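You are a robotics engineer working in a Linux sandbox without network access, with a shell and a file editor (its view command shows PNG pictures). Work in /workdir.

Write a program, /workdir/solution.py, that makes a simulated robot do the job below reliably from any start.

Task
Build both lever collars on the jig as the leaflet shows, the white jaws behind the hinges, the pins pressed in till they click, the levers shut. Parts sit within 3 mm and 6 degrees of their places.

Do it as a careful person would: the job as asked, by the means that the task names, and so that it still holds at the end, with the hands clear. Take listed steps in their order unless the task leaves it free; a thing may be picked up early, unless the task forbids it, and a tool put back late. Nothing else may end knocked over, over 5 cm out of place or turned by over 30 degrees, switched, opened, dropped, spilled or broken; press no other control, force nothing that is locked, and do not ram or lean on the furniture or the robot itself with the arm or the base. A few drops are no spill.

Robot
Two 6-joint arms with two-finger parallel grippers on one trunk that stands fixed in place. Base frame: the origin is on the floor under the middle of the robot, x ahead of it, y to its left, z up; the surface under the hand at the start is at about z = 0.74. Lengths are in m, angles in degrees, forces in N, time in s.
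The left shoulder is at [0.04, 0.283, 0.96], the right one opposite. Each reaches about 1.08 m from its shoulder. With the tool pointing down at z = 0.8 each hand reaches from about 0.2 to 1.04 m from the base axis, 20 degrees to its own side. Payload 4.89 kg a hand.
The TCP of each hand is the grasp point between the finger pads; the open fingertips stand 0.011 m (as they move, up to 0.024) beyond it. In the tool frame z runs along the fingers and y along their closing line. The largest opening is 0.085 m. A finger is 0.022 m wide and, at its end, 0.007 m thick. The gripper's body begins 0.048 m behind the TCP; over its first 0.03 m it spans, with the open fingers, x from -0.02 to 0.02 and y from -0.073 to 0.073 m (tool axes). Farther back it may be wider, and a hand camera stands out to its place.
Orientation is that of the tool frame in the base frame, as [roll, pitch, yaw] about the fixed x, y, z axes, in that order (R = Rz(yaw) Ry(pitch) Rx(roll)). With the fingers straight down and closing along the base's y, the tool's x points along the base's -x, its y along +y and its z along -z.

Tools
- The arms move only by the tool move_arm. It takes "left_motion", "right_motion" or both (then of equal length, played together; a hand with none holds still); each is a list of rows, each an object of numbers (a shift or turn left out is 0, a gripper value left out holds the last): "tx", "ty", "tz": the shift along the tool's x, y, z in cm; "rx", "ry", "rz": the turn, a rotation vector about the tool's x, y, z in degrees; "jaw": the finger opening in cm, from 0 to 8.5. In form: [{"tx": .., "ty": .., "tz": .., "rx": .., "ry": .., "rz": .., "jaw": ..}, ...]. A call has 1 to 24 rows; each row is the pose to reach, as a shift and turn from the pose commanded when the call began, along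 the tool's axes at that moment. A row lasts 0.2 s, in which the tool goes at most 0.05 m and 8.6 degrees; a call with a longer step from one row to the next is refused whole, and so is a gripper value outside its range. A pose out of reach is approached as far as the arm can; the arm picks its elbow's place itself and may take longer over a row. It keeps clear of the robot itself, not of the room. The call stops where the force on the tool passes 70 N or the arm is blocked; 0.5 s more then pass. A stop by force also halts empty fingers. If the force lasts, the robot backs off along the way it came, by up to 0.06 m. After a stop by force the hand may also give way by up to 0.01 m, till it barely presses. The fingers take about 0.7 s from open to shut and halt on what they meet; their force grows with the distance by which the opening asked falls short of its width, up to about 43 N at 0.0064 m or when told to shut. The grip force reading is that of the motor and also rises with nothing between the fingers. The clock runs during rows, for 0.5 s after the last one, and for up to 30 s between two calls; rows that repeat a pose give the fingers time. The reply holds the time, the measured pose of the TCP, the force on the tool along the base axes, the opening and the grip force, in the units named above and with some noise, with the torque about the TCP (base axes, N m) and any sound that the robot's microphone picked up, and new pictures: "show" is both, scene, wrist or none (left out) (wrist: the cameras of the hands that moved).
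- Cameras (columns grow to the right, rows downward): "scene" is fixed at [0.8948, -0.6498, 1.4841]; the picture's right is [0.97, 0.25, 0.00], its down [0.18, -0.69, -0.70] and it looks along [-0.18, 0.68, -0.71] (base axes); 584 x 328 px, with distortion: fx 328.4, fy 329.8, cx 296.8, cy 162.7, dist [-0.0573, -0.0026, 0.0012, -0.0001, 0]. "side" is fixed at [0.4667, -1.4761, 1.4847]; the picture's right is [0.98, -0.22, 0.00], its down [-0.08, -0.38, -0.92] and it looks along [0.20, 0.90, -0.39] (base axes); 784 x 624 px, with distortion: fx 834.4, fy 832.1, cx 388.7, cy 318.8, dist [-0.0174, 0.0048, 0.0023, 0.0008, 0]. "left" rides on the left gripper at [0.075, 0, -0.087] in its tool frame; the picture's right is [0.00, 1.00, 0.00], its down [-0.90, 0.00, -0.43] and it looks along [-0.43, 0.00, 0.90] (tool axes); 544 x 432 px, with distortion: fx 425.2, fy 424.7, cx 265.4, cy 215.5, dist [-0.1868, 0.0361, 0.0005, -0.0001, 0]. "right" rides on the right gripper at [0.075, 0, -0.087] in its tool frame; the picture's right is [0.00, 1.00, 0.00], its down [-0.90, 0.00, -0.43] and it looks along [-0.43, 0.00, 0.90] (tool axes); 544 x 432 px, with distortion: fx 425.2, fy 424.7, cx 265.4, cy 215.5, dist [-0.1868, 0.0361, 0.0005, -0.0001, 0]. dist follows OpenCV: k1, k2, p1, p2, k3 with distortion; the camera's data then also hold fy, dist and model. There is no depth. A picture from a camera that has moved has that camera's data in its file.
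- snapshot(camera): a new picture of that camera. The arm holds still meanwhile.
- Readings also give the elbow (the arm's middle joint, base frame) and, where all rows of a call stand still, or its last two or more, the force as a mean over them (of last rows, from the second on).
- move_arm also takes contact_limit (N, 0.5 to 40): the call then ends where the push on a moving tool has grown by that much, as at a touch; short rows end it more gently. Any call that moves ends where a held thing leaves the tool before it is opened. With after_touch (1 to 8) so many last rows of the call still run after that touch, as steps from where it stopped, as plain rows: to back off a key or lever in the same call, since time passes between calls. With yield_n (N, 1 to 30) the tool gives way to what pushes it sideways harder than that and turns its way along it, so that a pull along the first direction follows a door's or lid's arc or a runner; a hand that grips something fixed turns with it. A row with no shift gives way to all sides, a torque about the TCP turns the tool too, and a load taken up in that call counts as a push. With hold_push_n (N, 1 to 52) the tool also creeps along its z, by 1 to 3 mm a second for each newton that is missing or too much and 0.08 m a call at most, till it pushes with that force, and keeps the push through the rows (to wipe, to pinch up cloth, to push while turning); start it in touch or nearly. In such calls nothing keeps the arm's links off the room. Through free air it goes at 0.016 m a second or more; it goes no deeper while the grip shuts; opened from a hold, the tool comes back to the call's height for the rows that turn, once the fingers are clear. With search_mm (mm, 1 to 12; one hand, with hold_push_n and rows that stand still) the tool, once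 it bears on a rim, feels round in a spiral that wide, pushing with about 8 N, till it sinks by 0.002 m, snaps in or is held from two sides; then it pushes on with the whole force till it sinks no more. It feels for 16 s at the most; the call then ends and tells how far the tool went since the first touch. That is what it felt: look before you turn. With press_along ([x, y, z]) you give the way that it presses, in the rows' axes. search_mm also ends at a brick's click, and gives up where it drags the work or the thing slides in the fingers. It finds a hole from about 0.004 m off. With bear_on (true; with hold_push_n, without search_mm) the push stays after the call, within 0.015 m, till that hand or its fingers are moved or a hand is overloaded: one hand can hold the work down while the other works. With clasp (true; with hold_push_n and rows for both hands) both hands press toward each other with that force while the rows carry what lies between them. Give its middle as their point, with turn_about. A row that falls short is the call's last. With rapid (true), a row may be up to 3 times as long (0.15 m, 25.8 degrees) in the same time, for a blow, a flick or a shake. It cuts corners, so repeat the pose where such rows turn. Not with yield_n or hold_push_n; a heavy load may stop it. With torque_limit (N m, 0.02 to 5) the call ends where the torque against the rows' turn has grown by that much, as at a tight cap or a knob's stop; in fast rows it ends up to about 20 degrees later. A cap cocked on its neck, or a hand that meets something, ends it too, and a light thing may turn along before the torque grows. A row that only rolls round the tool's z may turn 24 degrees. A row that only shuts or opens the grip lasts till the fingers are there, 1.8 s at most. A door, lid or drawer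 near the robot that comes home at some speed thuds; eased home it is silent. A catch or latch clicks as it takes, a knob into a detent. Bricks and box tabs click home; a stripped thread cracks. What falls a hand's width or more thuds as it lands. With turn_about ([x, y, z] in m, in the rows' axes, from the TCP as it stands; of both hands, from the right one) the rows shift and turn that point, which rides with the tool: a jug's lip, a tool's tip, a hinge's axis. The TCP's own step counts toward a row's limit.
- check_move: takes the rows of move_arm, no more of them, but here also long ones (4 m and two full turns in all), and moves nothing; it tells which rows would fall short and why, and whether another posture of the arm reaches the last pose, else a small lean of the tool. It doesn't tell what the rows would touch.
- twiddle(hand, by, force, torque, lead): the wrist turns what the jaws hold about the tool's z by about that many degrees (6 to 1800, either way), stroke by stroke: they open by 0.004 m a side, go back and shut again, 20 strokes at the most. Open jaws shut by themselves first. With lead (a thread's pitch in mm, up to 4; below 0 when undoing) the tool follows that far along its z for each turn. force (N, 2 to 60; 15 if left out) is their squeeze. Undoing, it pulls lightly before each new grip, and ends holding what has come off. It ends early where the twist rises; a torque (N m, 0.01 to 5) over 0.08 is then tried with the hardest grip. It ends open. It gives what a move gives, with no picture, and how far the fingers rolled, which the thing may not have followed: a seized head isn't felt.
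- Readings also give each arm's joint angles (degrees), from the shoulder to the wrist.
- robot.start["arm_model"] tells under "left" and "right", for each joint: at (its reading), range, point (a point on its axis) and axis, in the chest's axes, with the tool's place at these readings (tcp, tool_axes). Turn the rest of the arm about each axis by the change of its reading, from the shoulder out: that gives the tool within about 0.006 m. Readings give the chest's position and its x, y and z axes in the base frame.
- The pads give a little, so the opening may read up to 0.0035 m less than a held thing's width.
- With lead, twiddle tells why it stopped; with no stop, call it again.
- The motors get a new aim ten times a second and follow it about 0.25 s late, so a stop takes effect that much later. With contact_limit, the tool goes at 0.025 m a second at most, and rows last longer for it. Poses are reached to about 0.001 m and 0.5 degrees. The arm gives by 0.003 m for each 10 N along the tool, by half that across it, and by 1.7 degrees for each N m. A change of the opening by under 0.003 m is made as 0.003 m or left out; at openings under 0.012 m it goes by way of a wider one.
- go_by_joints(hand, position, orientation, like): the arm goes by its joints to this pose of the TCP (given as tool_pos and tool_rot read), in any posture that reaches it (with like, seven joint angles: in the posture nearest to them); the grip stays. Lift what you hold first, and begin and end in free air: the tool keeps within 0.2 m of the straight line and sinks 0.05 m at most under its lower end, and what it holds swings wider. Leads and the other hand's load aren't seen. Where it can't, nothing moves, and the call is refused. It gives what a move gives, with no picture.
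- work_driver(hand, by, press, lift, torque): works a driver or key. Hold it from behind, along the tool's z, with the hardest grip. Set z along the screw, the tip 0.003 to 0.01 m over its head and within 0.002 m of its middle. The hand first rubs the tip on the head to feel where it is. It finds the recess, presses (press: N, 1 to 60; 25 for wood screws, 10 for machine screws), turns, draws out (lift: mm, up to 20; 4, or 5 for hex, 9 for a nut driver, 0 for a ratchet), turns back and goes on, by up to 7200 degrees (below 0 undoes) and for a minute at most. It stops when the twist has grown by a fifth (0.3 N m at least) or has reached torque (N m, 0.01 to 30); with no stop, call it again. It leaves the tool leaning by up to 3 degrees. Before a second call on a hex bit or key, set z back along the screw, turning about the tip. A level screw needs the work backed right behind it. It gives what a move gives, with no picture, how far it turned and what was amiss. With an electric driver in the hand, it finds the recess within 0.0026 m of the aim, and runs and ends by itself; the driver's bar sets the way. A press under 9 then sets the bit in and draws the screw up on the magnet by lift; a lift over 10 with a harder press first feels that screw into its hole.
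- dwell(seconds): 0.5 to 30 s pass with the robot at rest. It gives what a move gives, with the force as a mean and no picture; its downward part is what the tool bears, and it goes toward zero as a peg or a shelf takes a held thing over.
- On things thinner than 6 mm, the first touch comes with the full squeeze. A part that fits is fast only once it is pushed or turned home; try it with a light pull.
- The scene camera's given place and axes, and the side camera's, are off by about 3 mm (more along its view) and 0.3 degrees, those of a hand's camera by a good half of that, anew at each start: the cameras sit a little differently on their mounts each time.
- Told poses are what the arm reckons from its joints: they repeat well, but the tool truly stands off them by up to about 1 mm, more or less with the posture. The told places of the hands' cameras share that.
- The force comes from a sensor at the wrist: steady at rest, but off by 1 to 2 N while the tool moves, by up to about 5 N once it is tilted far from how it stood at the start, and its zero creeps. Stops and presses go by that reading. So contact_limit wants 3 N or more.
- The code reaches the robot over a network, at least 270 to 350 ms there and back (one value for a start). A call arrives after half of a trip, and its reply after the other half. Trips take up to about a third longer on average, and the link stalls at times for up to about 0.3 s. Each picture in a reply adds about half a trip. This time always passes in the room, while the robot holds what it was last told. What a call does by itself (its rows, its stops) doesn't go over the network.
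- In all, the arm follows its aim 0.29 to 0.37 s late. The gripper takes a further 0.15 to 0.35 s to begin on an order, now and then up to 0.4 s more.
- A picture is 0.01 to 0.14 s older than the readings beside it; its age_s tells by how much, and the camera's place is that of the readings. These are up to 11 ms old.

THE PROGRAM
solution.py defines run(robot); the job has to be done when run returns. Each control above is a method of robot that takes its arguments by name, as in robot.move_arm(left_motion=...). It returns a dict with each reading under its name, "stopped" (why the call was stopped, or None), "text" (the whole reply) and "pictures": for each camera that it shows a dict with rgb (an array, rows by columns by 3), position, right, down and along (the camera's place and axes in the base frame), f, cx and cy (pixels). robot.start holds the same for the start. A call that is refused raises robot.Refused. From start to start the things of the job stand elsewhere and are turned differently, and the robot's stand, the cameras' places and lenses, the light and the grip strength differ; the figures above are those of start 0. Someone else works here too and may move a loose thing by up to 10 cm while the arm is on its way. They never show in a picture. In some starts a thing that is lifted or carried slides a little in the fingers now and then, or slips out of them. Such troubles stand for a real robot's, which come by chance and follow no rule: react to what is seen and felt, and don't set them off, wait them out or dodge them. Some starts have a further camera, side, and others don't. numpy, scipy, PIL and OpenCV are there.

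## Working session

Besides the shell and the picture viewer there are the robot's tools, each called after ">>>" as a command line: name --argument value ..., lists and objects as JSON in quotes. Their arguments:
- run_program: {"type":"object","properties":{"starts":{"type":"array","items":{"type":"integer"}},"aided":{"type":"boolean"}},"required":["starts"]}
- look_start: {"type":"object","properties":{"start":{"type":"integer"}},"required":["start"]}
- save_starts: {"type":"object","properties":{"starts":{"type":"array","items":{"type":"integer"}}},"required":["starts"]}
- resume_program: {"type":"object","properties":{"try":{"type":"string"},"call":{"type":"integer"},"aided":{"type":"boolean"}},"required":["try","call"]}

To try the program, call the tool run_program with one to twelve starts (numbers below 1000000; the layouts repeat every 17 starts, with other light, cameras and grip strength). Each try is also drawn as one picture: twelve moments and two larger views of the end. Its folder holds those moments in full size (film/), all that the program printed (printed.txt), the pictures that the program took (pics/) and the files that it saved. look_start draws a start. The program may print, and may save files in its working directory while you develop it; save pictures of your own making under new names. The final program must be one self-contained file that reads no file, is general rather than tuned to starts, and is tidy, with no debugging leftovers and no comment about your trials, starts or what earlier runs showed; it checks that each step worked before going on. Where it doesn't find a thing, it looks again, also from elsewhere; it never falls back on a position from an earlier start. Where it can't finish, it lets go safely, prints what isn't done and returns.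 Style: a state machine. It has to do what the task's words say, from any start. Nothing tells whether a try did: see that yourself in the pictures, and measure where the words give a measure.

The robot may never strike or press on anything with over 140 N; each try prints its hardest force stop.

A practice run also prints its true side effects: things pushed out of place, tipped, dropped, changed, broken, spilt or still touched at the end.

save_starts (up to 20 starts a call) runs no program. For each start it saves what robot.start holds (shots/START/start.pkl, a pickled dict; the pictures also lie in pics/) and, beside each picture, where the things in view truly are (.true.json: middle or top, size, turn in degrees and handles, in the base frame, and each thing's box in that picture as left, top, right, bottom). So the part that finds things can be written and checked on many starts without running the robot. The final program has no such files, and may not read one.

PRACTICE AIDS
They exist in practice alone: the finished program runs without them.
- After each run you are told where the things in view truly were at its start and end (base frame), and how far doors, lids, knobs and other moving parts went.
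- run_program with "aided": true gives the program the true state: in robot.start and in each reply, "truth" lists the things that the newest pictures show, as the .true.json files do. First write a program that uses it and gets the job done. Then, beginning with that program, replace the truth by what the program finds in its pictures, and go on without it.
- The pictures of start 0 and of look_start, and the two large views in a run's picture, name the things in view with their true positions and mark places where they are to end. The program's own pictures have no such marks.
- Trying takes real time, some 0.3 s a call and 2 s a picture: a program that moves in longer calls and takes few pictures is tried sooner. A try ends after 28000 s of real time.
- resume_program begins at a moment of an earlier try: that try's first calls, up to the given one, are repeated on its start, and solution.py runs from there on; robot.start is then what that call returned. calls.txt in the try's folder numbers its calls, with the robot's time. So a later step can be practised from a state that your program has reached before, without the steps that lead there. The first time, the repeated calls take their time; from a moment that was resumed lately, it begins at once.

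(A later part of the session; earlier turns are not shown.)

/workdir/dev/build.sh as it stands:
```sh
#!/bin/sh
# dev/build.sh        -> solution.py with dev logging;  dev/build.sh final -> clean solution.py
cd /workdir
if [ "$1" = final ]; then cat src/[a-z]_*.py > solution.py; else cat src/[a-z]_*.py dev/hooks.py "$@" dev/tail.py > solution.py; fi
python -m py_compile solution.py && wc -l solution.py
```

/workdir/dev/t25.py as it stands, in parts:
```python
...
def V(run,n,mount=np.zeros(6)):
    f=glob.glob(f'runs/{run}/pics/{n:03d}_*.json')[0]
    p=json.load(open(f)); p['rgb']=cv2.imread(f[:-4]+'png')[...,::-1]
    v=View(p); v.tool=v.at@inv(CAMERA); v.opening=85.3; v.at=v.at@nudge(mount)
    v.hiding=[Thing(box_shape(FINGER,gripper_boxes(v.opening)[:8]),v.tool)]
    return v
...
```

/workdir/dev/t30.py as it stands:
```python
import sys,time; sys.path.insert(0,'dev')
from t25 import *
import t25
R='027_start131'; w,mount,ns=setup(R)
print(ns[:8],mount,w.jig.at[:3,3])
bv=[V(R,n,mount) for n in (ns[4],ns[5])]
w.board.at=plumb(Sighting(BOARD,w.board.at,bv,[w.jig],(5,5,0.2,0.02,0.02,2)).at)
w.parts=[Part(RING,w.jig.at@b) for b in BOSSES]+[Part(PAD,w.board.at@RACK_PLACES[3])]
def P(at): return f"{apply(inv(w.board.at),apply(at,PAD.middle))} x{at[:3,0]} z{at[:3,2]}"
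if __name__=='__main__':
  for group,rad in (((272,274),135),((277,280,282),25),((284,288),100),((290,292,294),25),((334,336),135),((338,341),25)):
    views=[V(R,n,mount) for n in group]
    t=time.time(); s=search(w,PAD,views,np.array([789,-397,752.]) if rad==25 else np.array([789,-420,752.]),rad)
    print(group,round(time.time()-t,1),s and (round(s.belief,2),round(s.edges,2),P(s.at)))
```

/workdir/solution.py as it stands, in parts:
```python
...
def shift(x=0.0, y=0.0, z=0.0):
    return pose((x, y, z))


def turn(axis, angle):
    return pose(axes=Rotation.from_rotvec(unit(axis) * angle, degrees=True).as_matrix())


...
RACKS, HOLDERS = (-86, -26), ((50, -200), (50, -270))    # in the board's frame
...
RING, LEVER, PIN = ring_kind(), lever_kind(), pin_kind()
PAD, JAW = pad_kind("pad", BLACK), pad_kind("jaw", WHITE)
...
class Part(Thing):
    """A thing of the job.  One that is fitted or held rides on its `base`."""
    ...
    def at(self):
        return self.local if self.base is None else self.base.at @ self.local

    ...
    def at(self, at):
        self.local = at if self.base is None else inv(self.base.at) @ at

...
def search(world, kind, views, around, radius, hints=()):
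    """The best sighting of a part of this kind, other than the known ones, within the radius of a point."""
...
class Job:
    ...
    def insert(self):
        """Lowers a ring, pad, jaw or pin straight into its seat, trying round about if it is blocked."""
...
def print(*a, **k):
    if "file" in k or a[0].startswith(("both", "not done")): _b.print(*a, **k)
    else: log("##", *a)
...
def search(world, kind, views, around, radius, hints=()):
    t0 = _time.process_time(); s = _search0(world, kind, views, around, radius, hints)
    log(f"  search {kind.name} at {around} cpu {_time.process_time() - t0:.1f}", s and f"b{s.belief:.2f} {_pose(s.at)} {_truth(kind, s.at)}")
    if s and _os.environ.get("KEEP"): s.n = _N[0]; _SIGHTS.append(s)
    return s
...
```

>>> resume_program --try "027_start131" --call 232

```text
start 131: the program ran to its end; ended at 927 s after 142 calls; force stops 0; side effects: none; picture: runs/029_start131/film.png
truly, at the start (base frame, m): collar ring middle [0.747, 0.07, 0.77], turned 180.0 degrees; clamp jaw middle [0.729, -0.29, 0.767], turned 0.0 degrees; rubber pad middle [0.729, -0.34, 0.767], turned 0.0 degrees; rubber pad middle [0.729, -0.39, 0.767], turned 0.0 degrees; rubber pad middle [0.729, -0.44, 0.767], turned 0.0 degrees; cam lever middle [0.86, 0.075, 0.764], turned -125.0 degrees; collar ring middle [0.698, 0.181, 0.77], turned -61.0 degrees; clamp jaw middle [0.789, -0.39, 0.767], turned 0.0 degrees; rubber pad middle [0.789, -0.44, 0.767], turned 0.0 degrees; rubber pad middle [0.789, -0.29, 0.767], turned 0.0 degrees; rubber pad middle [0.789, -0.34, 0.767], turned 0.0 degrees; cam lever middle [0.886, 0.221, 0.764], turned 150.0 degrees; hinge pin middle [0.865, -0.32, 0.774], turned -90.0 degrees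; hinge pin middle [0.876, -0.403, 0.757], turned -32.0 degrees; collar jig middle [0.777, -0.12, 0.762], turned -90.0 degrees; collar board middle [0.815, -0.12, 0.761], turned -90.0 degrees
truly, at the end (base frame, m): collar ring middle [0.776, -0.055, 0.784], turned 180.0 degrees; clamp jaw middle [0.756, -0.055, 0.786], turned 180.0 degrees; rubber pad middle [0.785, -0.026, 0.786], turned 90.0 degrees; rubber pad middle [0.814, -0.169, 0.786], turned 2.0 degrees; rubber pad middle [0.729, -0.44, 0.767], turned 0.0 degrees; cam lever middle [0.86, 0.075, 0.764], turned -125.0 degrees; collar ring middle [0.776, -0.17, 0.784], turned -178.0 degrees; clamp jaw middle [0.756, -0.17, 0.786], turned -178.0 degrees; rubber pad middle [0.892, -0.254, 0.755], turned -179.0 degrees; rubber pad middle [0.813, -0.054, 0.786], turned 0.0 degrees; rubber pad middle [0.785, -0.083, 0.786], turned -90.0 degrees; cam lever middle [0.887, 0.221, 0.764], turned 150.0 degrees; hinge pin middle [0.865, -0.32, 0.774], turned -90.0 degrees; hinge pin middle [0.912, -0.159, 0.757], turned 13.0 degrees; collar jig middle [0.777, -0.12, 0.762], turned -90.0 degrees; spray bottle trigger middle [0.312, -0.752, 0.985], turned to -0.0 degrees (shut 0.0, open 20.0)
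truly, parts that move: spray bottle trigger turns from 0 (shut) to 20 (open) degrees: -0 at the start, -0 to -0 on the way, -0 at the end
not done: pad 2 in ring 2, pad 3 in ring 2
```

```bash
cd /workdir && cut -c1-150 runs/029_start131/log.txt | grep -v "sight pad\*\|sight pin\*" | sed -n 6,90p; grep -o "w[0-9.]* " runs/029_start131/trace.txt | uniq | tr -d '\n'
```

```text
[26]   search pad at [ 789.8 -393.7  765. ] cpu 6.1 b0.59 [ 788.7 -380.6  764.6] y-0.3 t91.1 
[26] TEST pad [ 788.7 -380.6  764.6] y-0.3 t91.1 cost 4.302658091613913
[26]    width 8.514795281784798 tool [ 788.8 -390.5  789.6] y90.0 t180.0 via [ 892.5 -237.   765.1] y-0.3 t91.1
[26] > approach t666
[28]     sight pad b0.85 e0.88 c0.98 n67 d[-0.1 -0.3 -0.1  0.8] 
[28]     sight pad b0.78 e0.79 c1.00 n77 d[   0.3    0.2   -0.1 -179.6] 
[28] > pick t680
[32] > set_down t689
[38]     feel True err [ 69.2 107.5  -7.2 -65.8 -70.2  66.3] F[-0.1  0.5 -0.2]
[42]     sight pad b0.00 e0.04 c0.32 n81 d[-2.  -0.6 -0.4 -0.9] 
[42] > locate t708
[48]   search pad at [ 890.2 -252.8  764.8] cpu 4.5 b0.84 [ 877.4 -236.   755.8] y-75.9 t90.0 
[48] TEST pad [ 877.4 -236.   755.8] y-75.9 t90.0 cost 5.837221393721455
[48]    width 36.38894563999935 tool [ 877.3 -251.5  777.3] y-120.0 t180.0 via [ 892.6 -237.   755.8] y-75.9 t90.0
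[48] > approach t722
[50]     sight pad b0.86 e0.89 c0.98 n70 d[ 0.7  0.4 -0.1 35.8] 
[50]     sight pad b0.63 e0.64 c1.00 n115 d[   1.9    0.3    0.1 -165.9] 
[50] > pick t733
[54] > set_down t742
[60]     feel True err [ 69.7 107.8 -17.3  -0.6 -90.1  -0.4] F[-0.1  0.2 -1.6]
[64]     sight pad b0.89 e0.92 c0.98 n71 d[ -0.2  -0.6   0.7 -77.8] 
[64] > locate t757
[64] TEST pad [ 892.7 -237.8  755.6] y-51.6 t90.0 cost 5.960236371331122
[64]    width 38.653845111882795 tool [ 895.4 -250.3  777.5] y-135.0 t180.0 via [ 892.8 -237.   755.8] y-51.6 t90.0
[64] > approach t757
[66]     sight pad b0.90 e0.90 c1.00 n70 d[ 0.1 -0.1 -0.1 24.8] 
[66]     sight pad b0.63 e0.63 c1.00 n68 d[   0.9    0.1   -0.1 -154.6] 
[66] > pick t761
[70] > set_down t769
[75]     feel True err [ 69.4 107.3 -17.8  -1.3 -89.9  -1. ] F[-0.8  0.6 -1.4]
[79]     sight pad b0.90 e0.91 c1.00 n83 d[ -0.7  -1.1   1.4 -10.9] 
[79] > locate t783
[79] TEST pin [ 889.2 -384.2  755.1] y-125.8 t84.3 cost 5.134097930355051
[79]    width 22.662417969028983 tool [ 870.1 -418.5  780.4] y90.0 t180.0 via [ 922.9 -151.7  754.8] y-125.8 t84.3
[79] > approach t783
[81]     sight pin b0.74 e0.77 c0.98 n62 d[-0.3 -0.4 -0.  -0.1] 
[81] > pick t790
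[85] > set_down t799
[91]     feel True err [-184.6  -18.5  -13.3  -70.9   45.5   -4.5] F[-0.4 -0.6 -1.6]
[95]     sight pin b0.37 e0.37 c1.00 n70 d[ 1.3  1.8 -0.2 -1.5] 
[95] > locate t816
[102]   search pin at [ 910.6 -166.9  757. ] cpu 1.3 b0.71 [ 920.2 -147.   755.2] y-116.3 t84.3 
[102] TEST pin [ 920.2 -147.   755.2] y-116.3 t84.3 cost 3.8285227281286214
[102]    width 19.585317957587506 tool [ 905.2 -174.6  779.7] y90.0 t180.0 via [ 919.8 -149.9  754.8] y-116.3 t84.3
[102] > approach t832
[105]     sight pin b0.72 e0.72 c1.00 n69 d[ 0.5  0.   0.  -0.5] 
[105] > pick t843
[109] > set_down t851
[114]     feel True err [-181.3  -20.   -12.8  -74.3   39.8    2.9] F[-0.9  0.3 -1.1]
[118]     sight pin b0.22 e0.22 c1.00 n68 d[-3.9  2.2 -0.6  6.3] 
[118] > locate t865
[125]   search pin at [ 908.  -168.3  757. ] cpu 1.7 b0.49 [ 904.4 -147.4  754.7] y-83.7 t84.3 
[125] TEST pin [ 904.4 -147.4  754.7] y-83.7 t84.3 cost 7.162986135768826
[125]    width 42.11395698277008 tool [ 907.8 -171.   779.1] y165.0 t170.0 via [ 907.7 -147.8  754.8] y-83.7 t84.3
[125] > approach t881
[127]     sight pin b0.57 e0.57 c1.00 n70 d[-0.3  0.2  0.   0.9] 
[127] > pick t889
[132] ## trouble: the fingers missed the pin
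[132] > recover t900
[133] > locate t902
[141]   search pin at [ 906.8 -168.9  757. ] cpu 0.9 b0.55 [ 902.8 -138.1  755. ] y-66.9 t84.3 
[141] > finish t921
[142] cpu 76.0
w85.1 w13.1 w6.9 w w6.9 w14.0 w85.1 w41.2 w32.9 w w32.4 w41.2 w85.1 w43.9 w35.7 w w35.7 w43.7 w43.9 w85.1 w28.1 w14.5 w w14.5 w28.1 w85.1 w24.4 w12.4 w w12.4 w24.8 w25.3 w85.1 w47.1 w0.0 w47.6 w85.1 
```

```bash
cd /workdir
dev/build.sh final && cat > dev/t33.py <<'E'
import sys; sys.path.insert(0,'dev')
from t30 import *
edge=Part(PAD,shift(788.7,-380.6,764.6)@turn(X,90)); w.parts.append(edge)
w.parts+=[Part(PIN,w.board.at@shift(*HOLDERS[0]))]
for kind in (JAW,PAD):
  for group,c,rad in (((272,274),(789,-420),135),((277,280,282),(789,-340),25),((284,288),(760,-380),100),((290,292,294),(729,-350),25),((334,336),(789,-420),135),((338,341),(789,-440),25)):
    s=search(w,kind,[V(R,n,mount) for n in group],np.array([*c,752.]),rad)
    print(kind.name,group,s and (round(s.belief,2),round(s.edges,2),P(s.at)))
E
python3 dev/t33.py; python3 -m pyflakes solution.py 2>&1 | head; awk 'length>120' solution.py | wc -l; diff final_v7.py solution.py
```

```text
2117 solution.py
[5, 9, 12, 16, 19, 22, 49, 52] [-0.86  0.59  1.13 -0.19 -0.15  0.1 ] [ 776.55 -120.19  767.18]
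jaw (272, 274) None
jaw (277, 280, 282) None
jaw (284, 288) None
jaw (290, 292, 294) None
jaw (334, 336) None
jaw (338, 341) (np.float64(0.3), np.float64(0.38), '[ -46.3  -258.63   21.8 ] x[0.97 0.   0.23] z[-0.22 -0.28  0.93]')
pad (272, 274) None
pad (277, 280, 282) None
pad (284, 288) None
pad (290, 292, 294) None
pad (334, 336) None
pad (338, 341) None
python3.13: No module named pyflakes
0
357c357
<         self.gripper = Gripper(self.width, self.opening)
---
>         self.gripper = Gripper(self.width - taper, self.opening)
395c395
<     `downs` are its directions that point down where it rests on a level top, the likely ones first;
---
>     `downs` are its directions that point down where it rests on a level top or in a rack, the `likely` ones first;
456c456,457
<     return Kind(name, shape, [-Z, X, -X], grips, alike=[centre @ turn(X, 180) @ inv(centre)], rivals=[turn(Z, 180)])
---
>     return Kind(name, shape, [-Z, X, -X, Y], grips, alike=[centre @ turn(X, 180) @ inv(centre)],
>                 rivals=[turn(Z, 180)], likely=3)
1341a1343,1371
> class Rescue:
>     """Stands in for a leg where no grip suits a part's cramped place: it is pinched anyhow and taken into the open."""
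> 
>     def __init__(self, world, hands, part, whim=0.0):
>         relief, lowest = Relief(world, part), apply(part.at, part.shape.corners)[:, 2].min()
>         vias = [pose(spot - np.r_[part.middle[:2], lowest]) @ part.at
>                 for spot, _ in free_spots(world, relief, part.kind, [part.middle])]
>         self.part, self.spin, self.cost = part, np.eye(4), np.inf
>         for grip in self.pinches():
>             tools, costs = grip.rated(np.concatenate([grip.nominal, grip.lifted(part.at, relief.rise)]))
>             costs = costs + grip.width / 20 + whim * np.random.default_rng().random(len(tools))
>             for hand, via in itertools.product(hands, vias[:2] if len(tools) else ()):
>                 total = costs + sum(effort(hand, at @ tools, grip.gripper, relief) for at in (part.at, via))
>                 if total.min() < self.cost:
>                     self.cost, self.tool = total.min(), tools[total.argmin()]
>                     self.hand, self.grip, self.via = hand, grip, via
> 
>     def pinches(self):
>         """Grips from above, at all headings, on whatever of the part comes between the fingers."""
>         kind, axes = self.part.kind, self.part.at[:3, :3]
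>         for angle, slide in itertools.product(range(0, 180, 15), (0, -7, 7)):
>             closing, beside = flat(angle) @ axes, flat(angle + 90) @ axes
>             contacts = kind.skin[np.abs((kind.skin - kind.middle) @ beside - slide) < 12.5]
>             width = np.ptp(contacts @ closing)
>             if width < 80:
>                 yield Grip(kind.shape, contacts, closing, range(-40, 41, 10), (6, 3, 2), range(-9, 10, 3),
>                            toward=-axes[2], slack=5, taper=width - 5)
> 
> 
1756a1787,1788
>         if not np.isfinite(self.leg.cost) and not step.part:
>             self.leg = Rescue(self.world, self.hands, self.leg.part, whim)
```

```bash
cd /workdir && cp solution.py final_v8.py && cp -r src src_v8
```

```text
(no output)
```

>>> run_program --starts '[139,140,141,142,143,144,145,146,147,148,149,150]'

```text
start 139: the program ran to its end; ended at 925 s after 392 calls; force stops 0; side effects: none; picture: runs/030_start139/film.png
truly, at the start (base frame, m): collar ring middle [0.747, 0.12, 0.77], turned 180.0 degrees; clamp jaw middle [0.729, -0.24, 0.767], turned 0.0 degrees; rubber pad middle [0.729, -0.29, 0.767], turned 0.0 degrees; rubber pad middle [0.729, -0.34, 0.767], turned 0.0 degrees; rubber pad middle [0.729, -0.39, 0.767], turned 0.0 degrees; cam lever middle [0.885, 0.11, 0.764], turned 180.0 degrees; collar ring middle [0.7, 0.282, 0.77], turned -47.0 degrees; clamp jaw middle [0.789, -0.34, 0.767], turned 0.0 degrees; rubber pad middle [0.789, -0.39, 0.767], turned 0.0 degrees; rubber pad middle [0.789, -0.24, 0.767], turned 0.0 degrees; rubber pad middle [0.789, -0.29, 0.767], turned 0.0 degrees; cam lever middle [0.885, 0.232, 0.764], turned 11.0 degrees; hinge pin middle [0.865, -0.27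, 0.774], turned -90.0 degrees; hinge pin middle [0.865, -0.34, 0.774], turned -90.0 degrees; collar jig middle [0.777, -0.07, 0.762], turned -90.0 degrees; collar board middle [0.815, -0.07, 0.761], turned -90.0 degrees
truly, at the end (base frame, m): collar ring middle [0.777, -0.006, 0.784], turned 180.0 degrees; clamp jaw middle [0.757, -0.006, 0.786], turned 179.0 degrees; rubber pad middle [0.785, 0.023, 0.786], turned 90.0 degrees; rubber pad middle [0.814, -0.12, 0.786], turned 0.0 degrees; rubber pad middle [0.785, -0.091, 0.786], turned 90.0 degrees; cam lever middle [0.753, -0.145, 0.784], turned 180.0 degrees; collar ring middle [0.777, -0.12, 0.784], turned 180.0 degrees; clamp jaw middle [0.757, -0.12, 0.786], turned 180.0 degrees; rubber pad middle [0.786, -0.149, 0.786], turned -90.0 degrees; rubber pad middle [0.814, -0.006, 0.786], turned 0.0 degrees; rubber pad middle [0.785, -0.034, 0.786], turned -90.0 degrees; cam lever middle [0.753, -0.031, 0.784], turned 180.0 degrees; hinge pin middle [0.739, -0.005, 0.789], turned 165.0 degrees; hinge pin middle [0.739, -0.12, 0.789], turned 165.0 degrees
step: ring 1
step: ring 2
step: jaw in ring 1
step: jaw in ring 2
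step: pad 1 in ring 1
step: pad 2 in ring 1
step: pad 3 in ring 1
step: pad 1 in ring 2
step: pad 2 in ring 2
step: pad 3 in ring 2
step: lever of ring 1
step: lever of ring 2
step: pin of ring 1
step: pin of ring 2
step: shutting the lever of ring 1
step: shutting the lever of ring 2
both collars are built

start 140: the program ran to its end; ended at 1052 s after 426 calls; force stops 0; side effects: none; picture: runs/030_start140/film.png
truly, at the start (base frame, m): collar ring middle [0.691, 0.144, 0.77], turned 123.0 degrees; clamp jaw middle [0.679, -0.24, 0.767], turned 0.0 degrees; rubber pad middle [0.679, -0.29, 0.767], turned 0.0 degrees; rubber pad middle [0.679, -0.34, 0.767], turned 0.0 degrees; rubber pad middle [0.679, -0.39, 0.767], turned 0.0 degrees; cam lever middle [0.811, 0.127, 0.764], turned 13.0 degrees; collar ring middle [0.694, 0.304, 0.767], turned 138.0 degrees; clamp jaw middle [0.739, -0.34, 0.767], turned 0.0 degrees; rubber pad middle [0.739, -0.39, 0.767], turned 0.0 degrees; rubber pad middle [0.739, -0.24, 0.767], turned 0.0 degrees; rubber pad middle [0.739, -0.29, 0.767], turned 0.0 degrees; cam lever middle [0.835, 0.277, 0.764], turned 155.0 degrees; hinge pin middle [0.818, -0.287, 0.757], turned -33.0 degrees; hinge pin middle [0.815, -0.34, 0.774], turned -90.0 degrees; collar jig middle [0.727, -0.07, 0.762], turned -90.0 degrees; collar board middle [0.765, -0.07, 0.761], turned -90.0 degrees
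truly, at the end (base frame, m): collar ring middle [0.727, -0.005, 0.784], turned 179.0 degrees; clamp jaw middle [0.706, -0.005, 0.786], turned 179.0 degrees; rubber pad middle [0.736, 0.024, 0.786], turned 89.0 degrees; rubber pad middle [0.763, -0.119, 0.786], turned 0.0 degrees; rubber pad middle [0.734, -0.092, 0.786], turned 90.0 degrees; cam lever middle [0.703, -0.03, 0.784], turned 180.0 degrees; collar ring middle [0.726, -0.12, 0.784], turned -180.0 degrees; clamp jaw middle [0.706, -0.12, 0.786], turned -180.0 degrees; rubber pad middle [0.735, -0.149, 0.786], turned -90.0 degrees; rubber pad middle [0.763, -0.005, 0.786], turned -1.0 degrees; rubber pad middle [0.734, -0.034, 0.786], turned -91.0 degrees; cam lever middle [0.703, -0.146, 0.784], turned -179.0 degrees; hinge pin middle [0.688, -0.121, 0.789], turned -160.0 degrees; hinge pin middle [0.689, -0.004, 0.789], turned 164.0 degrees; collar jig middle [0.727, -0.07, 0.762], turned -90.0 degrees
step: ring 1
step: ring 2
step: jaw in ring 1
step: jaw in ring 2
step: pad 1 in ring 1
step: pad 2 in ring 1
step: pad 3 in ring 1
step: pad 1 in ring 2
step: pad 2 in ring 2
step: pad 3 in ring 2
step: lever of ring 1
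trouble: the lever has left the fingers
step: lever of ring 1
step: lever of ring 2
step: pin of ring 1
step: pin of ring 2
step: shutting the lever of ring 1
step: shutting the lever of ring 2
both collars are built

start 141: the program ran to its end; ended at 928 s after 404 calls; force stops 0; side effects: none; picture: runs/030_start141/film.png
truly, at the start (base frame, m): collar ring middle [0.797, 0.17, 0.77], turned 180.0 degrees; clamp jaw middle [0.779, -0.19, 0.767], turned 0.0 degrees; rubber pad middle [0.779, -0.24, 0.767], turned 0.0 degrees; rubber pad middle [0.779, -0.29, 0.767], turned 0.0 degrees; rubber pad middle [0.779, -0.34, 0.767], turned 0.0 degrees; cam lever middle [0.935, 0.16, 0.764], turned 180.0 degrees; collar ring middle [0.795, 0.349, 0.768], turned 179.0 degrees; clamp jaw middle [0.839, -0.29, 0.767], turned 0.0 degrees; rubber pad middle [0.839, -0.34, 0.767], turned 0.0 degrees; rubber pad middle [0.839, -0.19, 0.767], turned 0.0 degrees; rubber pad middle [0.839, -0.24, 0.767], turned 0.0 degrees; cam lever middle [0.946, 0.277, 0.764], turned -26.0 degrees; hinge pin middle [0.915, -0.22, 0.774], turned -90.0 degrees; hinge pin middle [0.915, -0.29, 0.774], turned -90.0 degrees
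truly, at the end (base frame, m): collar ring middle [0.827, 0.045, 0.784], turned 180.0 degrees; clamp jaw middle [0.807, 0.045, 0.786], turned -180.0 degrees; rubber pad middle [0.836, 0.074, 0.786], turned 90.0 degrees; rubber pad middle [0.864, -0.07, 0.786], turned 0.0 degrees; rubber pad middle [0.836, -0.042, 0.786], turned 90.0 degrees; cam lever middle [0.803, -0.095, 0.784], turned -180.0 degrees; collar ring middle [0.827, -0.07, 0.784], turned 180.0 degrees; clamp jaw middle [0.807, -0.07, 0.786], turned 180.0 degrees; rubber pad middle [0.836, -0.099, 0.786], turned -90.0 degrees; rubber pad middle [0.864, 0.046, 0.786], turned 0.0 degrees; rubber pad middle [0.835, 0.017, 0.786], turned -90.0 degrees; cam lever middle [0.803, 0.02, 0.784], turned 180.0 degrees; hinge pin middle [0.789, 0.045, 0.789], turned -75.0 degrees; hinge pin middle [0.789, -0.07, 0.789], turned 162.0 degrees; spray bottle middle [0.33, -0.67, 0.895], turned -150.0 degrees
step: ring 1
step: ring 2
step: jaw in ring 1
step: jaw in ring 2
step: pad 1 in ring 1
step: pad 2 in ring 1
step: pad 3 in ring 1
step: pad 1 in ring 2
step: pad 2 in ring 2
step: pad 3 in ring 2
step: lever of ring 1
step: lever of ring 2
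step: pin of ring 1
step: pin of ring 2
step: shutting the lever of ring 1
step: shutting the lever of ring 2
both collars are built

start 142: the program ran to its end; ended at 963 s after 423 calls; force stops 0; side effects: none; picture: runs/030_start142/film.png
truly, at the start (base frame, m): collar ring middle [0.733, 0.22, 0.77], turned -2.0 degrees; clamp jaw middle [0.679, -0.19, 0.767], turned 0.0 degrees; rubber pad middle [0.679, -0.24, 0.767], turned 0.0 degrees; rubber pad middle [0.679, -0.29, 0.767], turned 0.0 degrees; rubber pad middle [0.679, -0.34, 0.767], turned 0.0 degrees; cam lever middle [0.835, 0.16, 0.764], turned 180.0 degrees; collar ring middle [0.673, 0.352, 0.767], turned 145.0 degrees; clamp jaw middle [0.739, -0.29, 0.767], turned 0.0 degrees; rubber pad middle [0.739, -0.34, 0.767], turned 0.0 degrees; rubber pad middle [0.739, -0.19, 0.767], turned 0.0 degrees; rubber pad middle [0.739, -0.24, 0.767], turned 0.0 degrees; cam lever middle [0.834, 0.234, 0.764], turned 92.0 degrees; hinge pin middle [0.815, -0.22, 0.774], turned -90.0 degrees; hinge pin middle [0.825, -0.279, 0.757], turned 6.0 degrees; collar jig middle [0.727, -0.02, 0.762], turned -90.0 degrees; collar board middle [0.765, -0.02, 0.761], turned -90.0 degrees
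truly, at the end (base frame, m): collar ring middle [0.727, 0.045, 0.784], turned -180.0 degrees; clamp jaw middle [0.707, 0.045, 0.786], turned -180.0 degrees; rubber pad middle [0.735, 0.073, 0.786], turned 90.0 degrees; rubber pad middle [0.763, -0.07, 0.786], turned 1.0 degrees; rubber pad middle [0.735, -0.042, 0.786], turned 92.0 degrees; cam lever middle [0.703, -0.096, 0.784], turned -178.0 degrees; collar ring middle [0.726, -0.071, 0.784], turned -179.0 degrees; clamp jaw middle [0.706, -0.071, 0.786], turned -179.0 degrees; rubber pad middle [0.735, -0.099, 0.786], turned -89.0 degrees; rubber pad middle [0.764, 0.045, 0.786], turned 0.0 degrees; rubber pad middle [0.736, 0.016, 0.786], turned -90.0 degrees; cam lever middle [0.703, 0.02, 0.784], turned 180.0 degrees; hinge pin middle [0.689, 0.045, 0.789], turned 166.0 degrees; hinge pin middle [0.688, -0.072, 0.789], turned -138.0 degrees; spray bottle trigger middle [0.262, -0.652, 0.985], turned to -0.0 degrees (shut 0.0, open 20.0)
truly, parts that move: spray bottle trigger turns from 0 (shut) to 20 (open) degrees: -0 at the start, -0 to -0 on the way, -0 at the end
step: ring 1
step: ring 2
step: jaw in ring 1
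step: jaw in ring 2
step: pad 1 in ring 1
step: pad 2 in ring 1
step: pad 3 in ring 1
step: pad 1 in ring 2
step: pad 2 in ring 2
step: pad 3 in ring 2
step: lever of ring 1
step: lever of ring 2
step: pin of ring 1
step: pin of ring 2
step: pin of ring 2
step: shutting the lever of ring 1
step: shutting the lever of ring 2
both collars are built

start 143: the program ran to its end; ended at 1231 s after 503 calls; force stops 0; side effects: none; picture: runs/030_start143/film.png
truly, at the start (base frame, m): collar ring middle [0.747, 0.17, 0.77], turned 180.0 degrees; clamp jaw middle [0.729, -0.19, 0.767], turned 0.0 degrees; rubber pad middle [0.729, -0.24, 0.767], turned 0.0 degrees; rubber pad middle [0.729, -0.29, 0.767], turned 0.0 degrees; rubber pad middle [0.729, -0.34, 0.767], turned 0.0 degrees; cam lever middle [0.885, 0.16, 0.764], turned 180.0 degrees; collar ring middle [0.753, 0.299, 0.77], turned 3.0 degrees; clamp jaw middle [0.789, -0.29, 0.767], turned 0.0 degrees; rubber pad middle [0.789, -0.34, 0.767], turned 0.0 degrees; rubber pad middle [0.789, -0.19, 0.767], turned 0.0 degrees; rubber pad middle [0.789, -0.24, 0.767], turned 0.0 degrees; cam lever middle [0.878, 0.373, 0.75], turned -64.0 degrees; hinge pin middle [0.872, -0.239, 0.757], turned -79.0 degrees; hinge pin middle [0.865, -0.29, 0.774], turned -90.0 degrees; collar jig middle [0.777, -0.02, 0.762], turned -90.0 degrees; collar board middle [0.815, -0.02, 0.761], turned -90.0 degrees
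truly, at the end (base frame, m): collar ring middle [0.777, 0.045, 0.784], turned -180.0 degrees; clamp jaw middle [0.757, 0.045, 0.786], turned -180.0 degrees; rubber pad middle [0.784, -0.042, 0.786], turned 90.0 degrees; rubber pad middle [0.785, 0.073, 0.786], turned 90.0 degrees; rubber pad middle [0.785, -0.099, 0.786], turned -90.0 degrees; cam lever middle [0.753, 0.019, 0.784], turned 180.0 degrees; collar ring middle [0.777, -0.07, 0.784], turned -180.0 degrees; clamp jaw middle [0.756, -0.07, 0.786], turned -180.0 degrees; rubber pad middle [0.814, -0.071, 0.786], turned 0.0 degrees; rubber pad middle [0.814, 0.045, 0.786], turned 0.0 degrees; rubber pad middle [0.785, 0.016, 0.786], turned -90.0 degrees; cam lever middle [0.753, -0.096, 0.784], turned -180.0 degrees; hinge pin middle [0.739, -0.07, 0.789], turned -160.0 degrees; hinge pin middle [0.739, 0.045, 0.789], turned 165.0 degrees
step: ring 1
step: ring 2
step: jaw in ring 1
step: jaw in ring 2
step: pad 1 in ring 1
step: pad 2 in ring 1
step: pad 3 in ring 1
trouble: the pad has left the fingers
step: pad 3 in ring 1
step: pad 1 in ring 2
step: pad 2 in ring 2
step: pad 3 in ring 2
step: pad 3 in ring 2
step: lever of ring 1
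trouble: the lever is not where it was
step: lever of ring 1
step: lever of ring 2
step: lever of ring 2
step: lever of ring 2
step: pin of ring 1
step: pin of ring 2
step: pin of ring 2
step: shutting the lever of ring 1
step: shutting the lever of ring 2
both collars are built

start 144: the program ran to its end; ended at 1192 s after 505 calls; force stops 0; side effects: none; picture: runs/030_start144/film.png
truly, at the start (base frame, m): collar ring middle [0.804, 0.316, 0.765], turned 4.0 degrees; clamp jaw middle [0.679, -0.24, 0.767], turned 0.0 degrees; rubber pad middle [0.679, -0.29, 0.767], turned 0.0 degrees; rubber pad middle [0.679, -0.34, 0.767], turned 0.0 degrees; rubber pad middle [0.679, -0.39, 0.767], turned 0.0 degrees; cam lever middle [0.823, 0.106, 0.764], turned -109.0 degrees; collar ring middle [0.668, 0.309, 0.767], turned -68.0 degrees; clamp jaw middle [0.739, -0.34, 0.767], turned 0.0 degrees; rubber pad middle [0.739, -0.39, 0.767], turned 0.0 degrees; rubber pad middle [0.739, -0.24, 0.767], turned 0.0 degrees; rubber pad middle [0.739, -0.29, 0.767], turned 0.0 degrees; cam lever middle [0.835, 0.21, 0.764], turned 180.0 degrees; hinge pin middle [0.815, -0.27, 0.774], turned -90.0 degrees; hinge pin middle [0.815, -0.34, 0.774], turned -90.0 degrees; collar jig middle [0.727, -0.07, 0.762], turned -90.0 degrees; collar board middle [0.765, -0.07, 0.761], turned -90.0 degrees
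truly, at the end (base frame, m): collar ring middle [0.727, -0.12, 0.784], turned -180.0 degrees; clamp jaw middle [0.707, -0.004, 0.786], turned 180.0 degrees; rubber pad middle [0.735, -0.091, 0.786], turned 90.0 degrees; rubber pad middle [0.735, 0.024, 0.786], turned 90.0 degrees; rubber pad middle [0.735, -0.148, 0.786], turned -90.0 degrees; cam lever middle [0.703, -0.145, 0.784], turned -179.0 degrees; collar ring middle [0.727, -0.005, 0.784], turned 180.0 degrees; clamp jaw middle [0.707, -0.12, 0.786], turned 179.0 degrees; rubber pad middle [0.764, -0.12, 0.786], turned 0.0 degrees; rubber pad middle [0.764, -0.004, 0.786], turned 0.0 degrees; rubber pad middle [0.735, -0.033, 0.786], turned -90.0 degrees; cam lever middle [0.703, -0.029, 0.784], turned 179.0 degrees; hinge pin middle [0.689, -0.004, 0.789], turned 163.0 degrees; hinge pin middle [0.689, -0.12, 0.789], turned 165.0 degrees; spray bottle trigger middle [0.262, -0.702, 0.985], turned to -0.0 degrees (shut 0.0, open 20.0); collar jig middle [0.727, -0.07, 0.762], turned -90.0 degrees
truly, parts that move: spray bottle trigger turns from 0 (shut) to 20 (open) degrees: -0 at the start, -0 to -0 on the way, -0 at the end
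step: ring 1
trouble: the ring has left the fingers
step: ring 1
step: ring 2
step: jaw in ring 1
step: jaw in ring 2
step: pad 1 in ring 1
step: pad 2 in ring 1
step: pad 3 in ring 1
trouble: the pad has left the fingers
step: pad 3 in ring 1
step: pad 1 in ring 2
step: pad 2 in ring 2
step: pad 3 in ring 2
step: pad 3 in ring 2
step: lever of ring 1
trouble: the lever has left the fingers
step: lever of ring 1
step: lever of ring 2
step: lever of ring 2
step: lever of ring 2
step: pin of ring 1
step: pin of ring 2
step: shutting the lever of ring 1
step: shutting the lever of ring 2
both collars are built

start 145: the program ran to its end; ended at 956 s after 415 calls; force stops 0; side effects: none; picture: runs/030_start145/film.png
truly, at the start (base frame, m): collar ring middle [0.696, 0.12, 0.77], turned -180.0 degrees; clamp jaw middle [0.679, -0.24, 0.767], turned 0.0 degrees; rubber pad middle [0.679, -0.29, 0.767], turned 0.0 degrees; rubber pad middle [0.679, -0.34, 0.767], turned 0.0 degrees; rubber pad middle [0.679, -0.39, 0.767], turned 0.0 degrees; cam lever middle [0.835, 0.11, 0.764], turned -180.0 degrees; collar ring middle [0.711, 0.328, 0.765], turned 106.0 degrees; clamp jaw middle [0.739, -0.34, 0.767], turned 0.0 degrees; rubber pad middle [0.739, -0.39, 0.767], turned 0.0 degrees; rubber pad middle [0.739, -0.24, 0.767], turned 0.0 degrees; rubber pad middle [0.739, -0.29, 0.767], turned 0.0 degrees; cam lever middle [0.835, 0.21, 0.764], turned -180.0 degrees; hinge pin middle [0.811, -0.251, 0.757], turned -128.0 degrees; hinge pin middle [0.815, -0.34, 0.774], turned -90.0 degrees; collar jig middle [0.727, -0.07, 0.762], turned -90.0 degrees
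truly, at the end (base frame, m): collar ring middle [0.726, -0.005, 0.784], turned 180.0 degrees; clamp jaw middle [0.706, -0.006, 0.786], turned 180.0 degrees; rubber pad middle [0.735, 0.023, 0.786], turned 90.0 degrees; rubber pad middle [0.763, -0.12, 0.786], turned 1.0 degrees; rubber pad middle [0.734, -0.092, 0.786], turned 91.0 degrees; cam lever middle [0.703, -0.03, 0.784], turned -179.0 degrees; collar ring middle [0.726, -0.121, 0.784], turned -179.0 degrees; clamp jaw middle [0.706, -0.12, 0.786], turned -179.0 degrees; rubber pad middle [0.735, -0.149, 0.786], turned -89.0 degrees; rubber pad middle [0.764, -0.005, 0.786], turned 0.0 degrees; rubber pad middle [0.734, -0.034, 0.786], turned -90.0 degrees; cam lever middle [0.703, -0.146, 0.784], turned -179.0 degrees; hinge pin middle [0.688, -0.121, 0.789], turned -136.0 degrees; hinge pin middle [0.688, -0.005, 0.789], turned 165.0 degrees; collar jig middle [0.727, -0.07, 0.762], turned -90.0 degrees
step: ring 1
step: ring 2
step: jaw in ring 1
step: jaw in ring 2
step: pad 1 in ring 1
step: pad 2 in ring 1
step: pad 3 in ring 1
step: pad 1 in ring 2
step: pad 2 in ring 2
step: pad 3 in ring 2
step: lever of ring 1
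step: lever of ring 2
step: pin of ring 1
step: pin of ring 2
step: pin of ring 2
step: shutting the lever of ring 1
step: shutting the lever of ring 2
both collars are built

start 146: the program ran to its end; ended at 1106 s after 462 calls; force stops 0; side effects: none; picture: runs/030_start146/film.png
truly, at the start (base frame, m): collar ring middle [0.747, 0.17, 0.77], turned 180.0 degrees; clamp jaw middle [0.729, -0.19, 0.767], turned 0.0 degrees; rubber pad middle [0.729, -0.24, 0.767], turned 0.0 degrees; rubber pad middle [0.729, -0.29, 0.767], turned 0.0 degrees; rubber pad middle [0.729, -0.34, 0.767], turned 0.0 degrees; cam lever middle [0.902, 0.169, 0.764], turned -115.0 degrees; collar ring middle [0.693, 0.344, 0.767], turned 98.0 degrees; clamp jaw middle [0.789, -0.29, 0.767], turned 0.0 degrees; rubber pad middle [0.789, -0.34, 0.767], turned 0.0 degrees; rubber pad middle [0.789, -0.19, 0.767], turned 0.0 degrees; rubber pad middle [0.789, -0.24, 0.767], turned 0.0 degrees; cam lever middle [0.862, 0.361, 0.753], turned 84.0 degrees; hinge pin middle [0.865, -0.22, 0.774], turned -90.0 degrees; hinge pin middle [0.881, -0.29, 0.757], turned -52.0 degrees; collar jig middle [0.777, -0.02, 0.762], turned -90.0 degrees; collar board middle [0.815, -0.02, 0.761], turned -90.0 degrees
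truly, at the end (base frame, m): collar ring middle [0.777, 0.045, 0.784], turned 180.0 degrees; clamp jaw middle [0.757, 0.044, 0.786], turned 180.0 degrees; rubber pad middle [0.786, 0.073, 0.786], turned 90.0 degrees; rubber pad middle [0.814, -0.07, 0.786], turned 1.0 degrees; rubber pad middle [0.785, -0.042, 0.786], turned 91.0 degrees; cam lever middle [0.753, 0.019, 0.784], turned 180.0 degrees; collar ring middle [0.777, -0.071, 0.784], turned -179.0 degrees; clamp jaw middle [0.757, -0.071, 0.786], turned -180.0 degrees; rubber pad middle [0.786, -0.099, 0.786], turned -89.0 degrees; rubber pad middle [0.814, 0.045, 0.786], turned 0.0 degrees; rubber pad middle [0.786, 0.016, 0.786], turned -90.0 degrees; cam lever middle [0.753, -0.096, 0.784], turned 180.0 degrees; hinge pin middle [0.739, 0.045, 0.789], turned 164.0 degrees; hinge pin middle [0.739, -0.071, 0.789], turned -137.0 degrees
step: ring 1
step: ring 2
step: jaw in ring 1
step: jaw in ring 2
step: pad 1 in ring 1
step: pad 2 in ring 1
step: pad 3 in ring 1
step: pad 1 in ring 2
step: pad 2 in ring 2
step: pad 3 in ring 2
step: lever of ring 1
step: lever of ring 2
step: lever of ring 2
step: lever of ring 2
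step: pin of ring 1
step: pin of ring 2
step: pin of ring 2
step: shutting the lever of ring 1
step: shutting the lever of ring 2
both collars are built

start 147: the program ran to its end; ended at 950 s after 423 calls; force stops 0; side effects: none; picture: runs/030_start147/film.png
truly, at the start (base frame, m): collar ring middle [0.697, 0.17, 0.77], turned 180.0 degrees; clamp jaw middle [0.679, -0.19, 0.767], turned 0.0 degrees; rubber pad middle [0.679, -0.24, 0.767], turned 0.0 degrees; rubber pad middle [0.679, -0.29, 0.767], turned 0.0 degrees; rubber pad middle [0.679, -0.34, 0.767], turned 0.0 degrees; cam lever middle [0.835, 0.16, 0.764], turned 180.0 degrees; collar ring middle [0.668, 0.361, 0.766], turned -164.0 degrees; clamp jaw middle [0.739, -0.29, 0.767], turned 0.0 degrees; rubber pad middle [0.739, -0.34, 0.767], turned 0.0 degrees; rubber pad middle [0.739, -0.19, 0.767], turned 0.0 degrees; rubber pad middle [0.739, -0.24, 0.767], turned 0.0 degrees; cam lever middle [0.832, 0.3, 0.764], turned 75.0 degrees; hinge pin middle [0.815, -0.22, 0.774], turned -90.0 degrees; hinge pin middle [0.811, -0.273, 0.757], turned -173.0 degrees; collar jig middle [0.727, -0.02, 0.762], turned -90.0 degrees
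truly, at the end (base frame, m): collar ring middle [0.727, 0.044, 0.784], turned -179.0 degrees; clamp jaw middle [0.707, 0.045, 0.786], turned -179.0 degrees; rubber pad middle [0.735, 0.073, 0.786], turned 90.0 degrees; rubber pad middle [0.763, -0.07, 0.786], turned 1.0 degrees; rubber pad middle [0.734, -0.041, 0.786], turned 90.0 degrees; cam lever middle [0.704, 0.019, 0.784], turned -179.0 degrees; collar ring middle [0.726, -0.07, 0.784], turned -180.0 degrees; clamp jaw middle [0.706, -0.07, 0.786], turned -180.0 degrees; rubber pad middle [0.734, -0.099, 0.786], turned -90.0 degrees; rubber pad middle [0.764, 0.045, 0.786], turned 0.0 degrees; rubber pad middle [0.735, 0.016, 0.786], turned -89.0 degrees; cam lever middle [0.703, -0.095, 0.784], turned -179.0 degrees; hinge pin middle [0.689, 0.044, 0.789], turned 165.0 degrees; hinge pin middle [0.688, -0.07, 0.789], turned -137.0 degrees
step: ring 1
step: ring 2
step: jaw in ring 1
step: jaw in ring 2
step: pad 1 in ring 1
step: pad 2 in ring 1
step: pad 3 in ring 1
step: pad 1 in ring 2
step: pad 2 in ring 2
step: pad 3 in ring 2
step: lever of ring 1
step: lever of ring 2
step: pin of ring 1
step: pin of ring 2
step: pin of ring 2
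step: shutting the lever of ring 1
step: shutting the lever of ring 2
both collars are built

start 148: the program ran to its end; ended at 1038 s after 461 calls; force stops 0; side effects: none; picture: runs/030_start148/film.png
truly, at the start (base frame, m): collar ring middle [0.747, 0.07, 0.77], turned 180.0 degrees; clamp jaw middle [0.729, -0.29, 0.767], turned 0.0 degrees; rubber pad middle [0.729, -0.34, 0.767], turned 0.0 degrees; rubber pad middle [0.729, -0.39, 0.767], turned 0.0 degrees; rubber pad middle [0.729, -0.44, 0.767], turned 0.0 degrees; cam lever middle [0.86, 0.075, 0.764], turned -125.0 degrees; collar ring middle [0.698, 0.181, 0.77], turned -61.0 degrees; clamp jaw middle [0.789, -0.39, 0.767], turned 0.0 degrees; rubber pad middle [0.789, -0.44, 0.767], turned 0.0 degrees; rubber pad middle [0.789, -0.29, 0.767], turned 0.0 degrees; rubber pad middle [0.789, -0.34, 0.767], turned 0.0 degrees; cam lever middle [0.886, 0.221, 0.764], turned 150.0 degrees; hinge pin middle [0.865, -0.32, 0.774], turned -90.0 degrees; hinge pin middle [0.876, -0.403, 0.757], turned -32.0 degrees; collar jig middle [0.777, -0.12, 0.762], turned -90.0 degrees
truly, at the end (base frame, m): collar ring middle [0.777, -0.056, 0.784], turned -179.0 degrees; clamp jaw middle [0.757, -0.056, 0.786], turned -180.0 degrees; rubber pad middle [0.785, -0.027, 0.786], turned 91.0 degrees; rubber pad middle [0.814, -0.17, 0.786], turned 0.0 degrees; rubber pad middle [0.785, -0.142, 0.786], turned 90.0 degrees; cam lever middle [0.752, -0.195, 0.784], turned 178.0 degrees; collar ring middle [0.777, -0.17, 0.784], turned 180.0 degrees; clamp jaw middle [0.757, -0.169, 0.786], turned 180.0 degrees; rubber pad middle [0.785, -0.199, 0.786], turned -90.0 degrees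; rubber pad middle [0.814, -0.056, 0.786], turned 1.0 degrees; rubber pad middle [0.785, -0.084, 0.786], turned -89.0 degrees; cam lever middle [0.753, -0.081, 0.784], turned -179.0 degrees; hinge pin middle [0.739, -0.056, 0.789], turned -120.0 degrees; hinge pin middle [0.739, -0.17, 0.789], turned 154.0 degrees; collar jig middle [0.777, -0.12, 0.762], turned -90.0 degrees
step: ring 1
step: ring 2
step: jaw in ring 1
step: jaw in ring 2
step: pad 1 in ring 1
step: pad 2 in ring 1
step: pad 3 in ring 1
step: pad 1 in ring 2
step: pad 2 in ring 2
step: pad 3 in ring 2
step: lever of ring 1
step: lever of ring 2
step: lever of ring 2
step: pin of ring 1
step: pin of ring 2
step: shutting the lever of ring 1
step: shutting the lever of ring 2
amiss: ring 2
step: ring 2
both collars are built

start 149: the program ran to its end; ended at 1132 s after 483 calls; force stops 0; side effects: none; picture: runs/030_start149/film.png
truly, at the start (base frame, m): collar ring middle [0.691, 0.204, 0.77], turned 172.0 degrees; clamp jaw middle [0.729, -0.19, 0.767], turned 0.0 degrees; rubber pad middle [0.729, -0.24, 0.767], turned 0.0 degrees; rubber pad middle [0.729, -0.29, 0.767], turned 0.0 degrees; rubber pad middle [0.729, -0.34, 0.767], turned 0.0 degrees; cam lever middle [0.893, 0.17, 0.764], turned 149.0 degrees; collar ring middle [0.731, 0.358, 0.766], turned 50.0 degrees; clamp jaw middle [0.789, -0.29, 0.767], turned 0.0 degrees; rubber pad middle [0.789, -0.34, 0.767], turned 0.0 degrees; rubber pad middle [0.789, -0.19, 0.767], turned 0.0 degrees; rubber pad middle [0.789, -0.24, 0.767], turned 0.0 degrees; cam lever middle [0.913, 0.333, 0.753], turned 87.0 degrees; hinge pin middle [0.865, -0.22, 0.774], turned -90.0 degrees; hinge pin middle [0.865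, -0.29, 0.774], turned -90.0 degrees; collar jig middle [0.777, -0.02, 0.762], turned -90.0 degrees; collar board middle [0.815, -0.02, 0.761], turned -90.0 degrees
truly, at the end (base frame, m): collar ring middle [0.777, 0.045, 0.784], turned 180.0 degrees; clamp jaw middle [0.757, 0.045, 0.786], turned 180.0 degrees; rubber pad middle [0.785, 0.072, 0.786], turned 90.0 degrees; rubber pad middle [0.813, -0.07, 0.786], turned 0.0 degrees; rubber pad middle [0.784, -0.042, 0.786], turned 90.0 degrees; cam lever middle [0.753, 0.02, 0.784], turned 180.0 degrees; collar ring middle [0.776, -0.07, 0.784], turned -180.0 degrees; clamp jaw middle [0.756, -0.071, 0.786], turned -180.0 degrees; rubber pad middle [0.785, -0.099, 0.786], turned -90.0 degrees; rubber pad middle [0.814, 0.044, 0.786], turned 0.0 degrees; rubber pad middle [0.785, 0.016, 0.786], turned -90.0 degrees; cam lever middle [0.753, -0.095, 0.784], turned -180.0 degrees; hinge pin middle [0.739, 0.045, 0.789], turned 164.0 degrees; hinge pin middle [0.739, -0.07, 0.789], turned 161.0 degrees
step: ring 1
step: ring 2
trouble: the ring has left the fingers
step: ring 2
step: jaw in ring 1
step: jaw in ring 2
step: pad 1 in ring 1
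step: pad 2 in ring 1
step: pad 3 in ring 1
step: pad 1 in ring 2
step: pad 2 in ring 2
step: pad 3 in ring 2
step: lever of ring 1
step: lever of ring 2
trouble: the lever has left the fingers
step: lever of ring 2
step: lever of ring 2
step: lever of ring 2
step: pin of ring 1
step: pin of ring 2
step: shutting the lever of ring 1
step: shutting the lever of ring 2
both collars are built

start 150: the program ran to its end; ended at 1133 s after 475 calls; force stops 0; side effects: none; picture: runs/030_start150/film.png
truly, at the start (base frame, m): collar ring middle [0.77, 0.078, 0.77], turned 87.0 degrees; clamp jaw middle [0.779, -0.29, 0.767], turned 0.0 degrees; rubber pad middle [0.779, -0.34, 0.767], turned 0.0 degrees; rubber pad middle [0.779, -0.39, 0.767], turned 0.0 degrees; rubber pad middle [0.779, -0.44, 0.767], turned 0.0 degrees; cam lever middle [0.916, 0.062, 0.764], turned -19.0 degrees; collar ring middle [0.946, 0.153, 0.77], turned 179.0 degrees; clamp jaw middle [0.839, -0.39, 0.767], turned 0.0 degrees; rubber pad middle [0.839, -0.44, 0.767], turned 0.0 degrees; rubber pad middle [0.839, -0.29, 0.767], turned 0.0 degrees; rubber pad middle [0.839, -0.34, 0.767], turned 0.0 degrees; cam lever middle [0.924, 0.264, 0.746], turned 179.0 degrees; hinge pin middle [0.915, -0.32, 0.774], turned -90.0 degrees; hinge pin middle [0.915, -0.39, 0.774], turned -90.0 degrees; collar jig middle [0.827, -0.12, 0.762], turned -90.0 degrees
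truly, at the end (base frame, m): collar ring middle [0.827, -0.056, 0.784], turned -180.0 degrees; clamp jaw middle [0.807, -0.056, 0.786], turned -180.0 degrees; rubber pad middle [0.835, -0.027, 0.786], turned 90.0 degrees; rubber pad middle [0.864, -0.171, 0.786], turned 0.0 degrees; rubber pad middle [0.835, -0.142, 0.786], turned 89.0 degrees; cam lever middle [0.803, -0.08, 0.784], turned -179.0 degrees; collar ring middle [0.827, -0.17, 0.784], turned 180.0 degrees; clamp jaw middle [0.807, -0.171, 0.786], turned 180.0 degrees; rubber pad middle [0.835, -0.199, 0.786], turned -90.0 degrees; rubber pad middle [0.864, -0.055, 0.786], turned 0.0 degrees; rubber pad middle [0.836, -0.084, 0.786], turned -90.0 degrees; cam lever middle [0.803, -0.195, 0.784], turned 180.0 degrees; hinge pin middle [0.789, -0.056, 0.789], turned 165.0 degrees; hinge pin middle [0.789, -0.17, 0.789], turned 162.0 degrees; spray bottle trigger middle [0.362, -0.752, 0.985], turned to -0.0 degrees (shut 0.0, open 20.0)
truly, parts that move: spray bottle trigger turns from 0 (shut) to 20 (open) degrees: -0 at the start, -0 to -0 on the way, -0 at the end
step: ring 1
step: ring 2
step: jaw in ring 1
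step: jaw in ring 2
step: pad 1 in ring 1
step: pad 2 in ring 1
step: pad 3 in ring 1
step: pad 1 in ring 2
step: pad 2 in ring 2
step: pad 3 in ring 2
step: lever of ring 1
step: lever of ring 1
step: lever of ring 2
step: lever of ring 2
trouble: the lever has left the fingers
step: lever of ring 2
step: lever of ring 2
step: pin of ring 1
step: pin of ring 2
step: shutting the lever of ring 1
step: shutting the lever of ring 2
both collars are built
```

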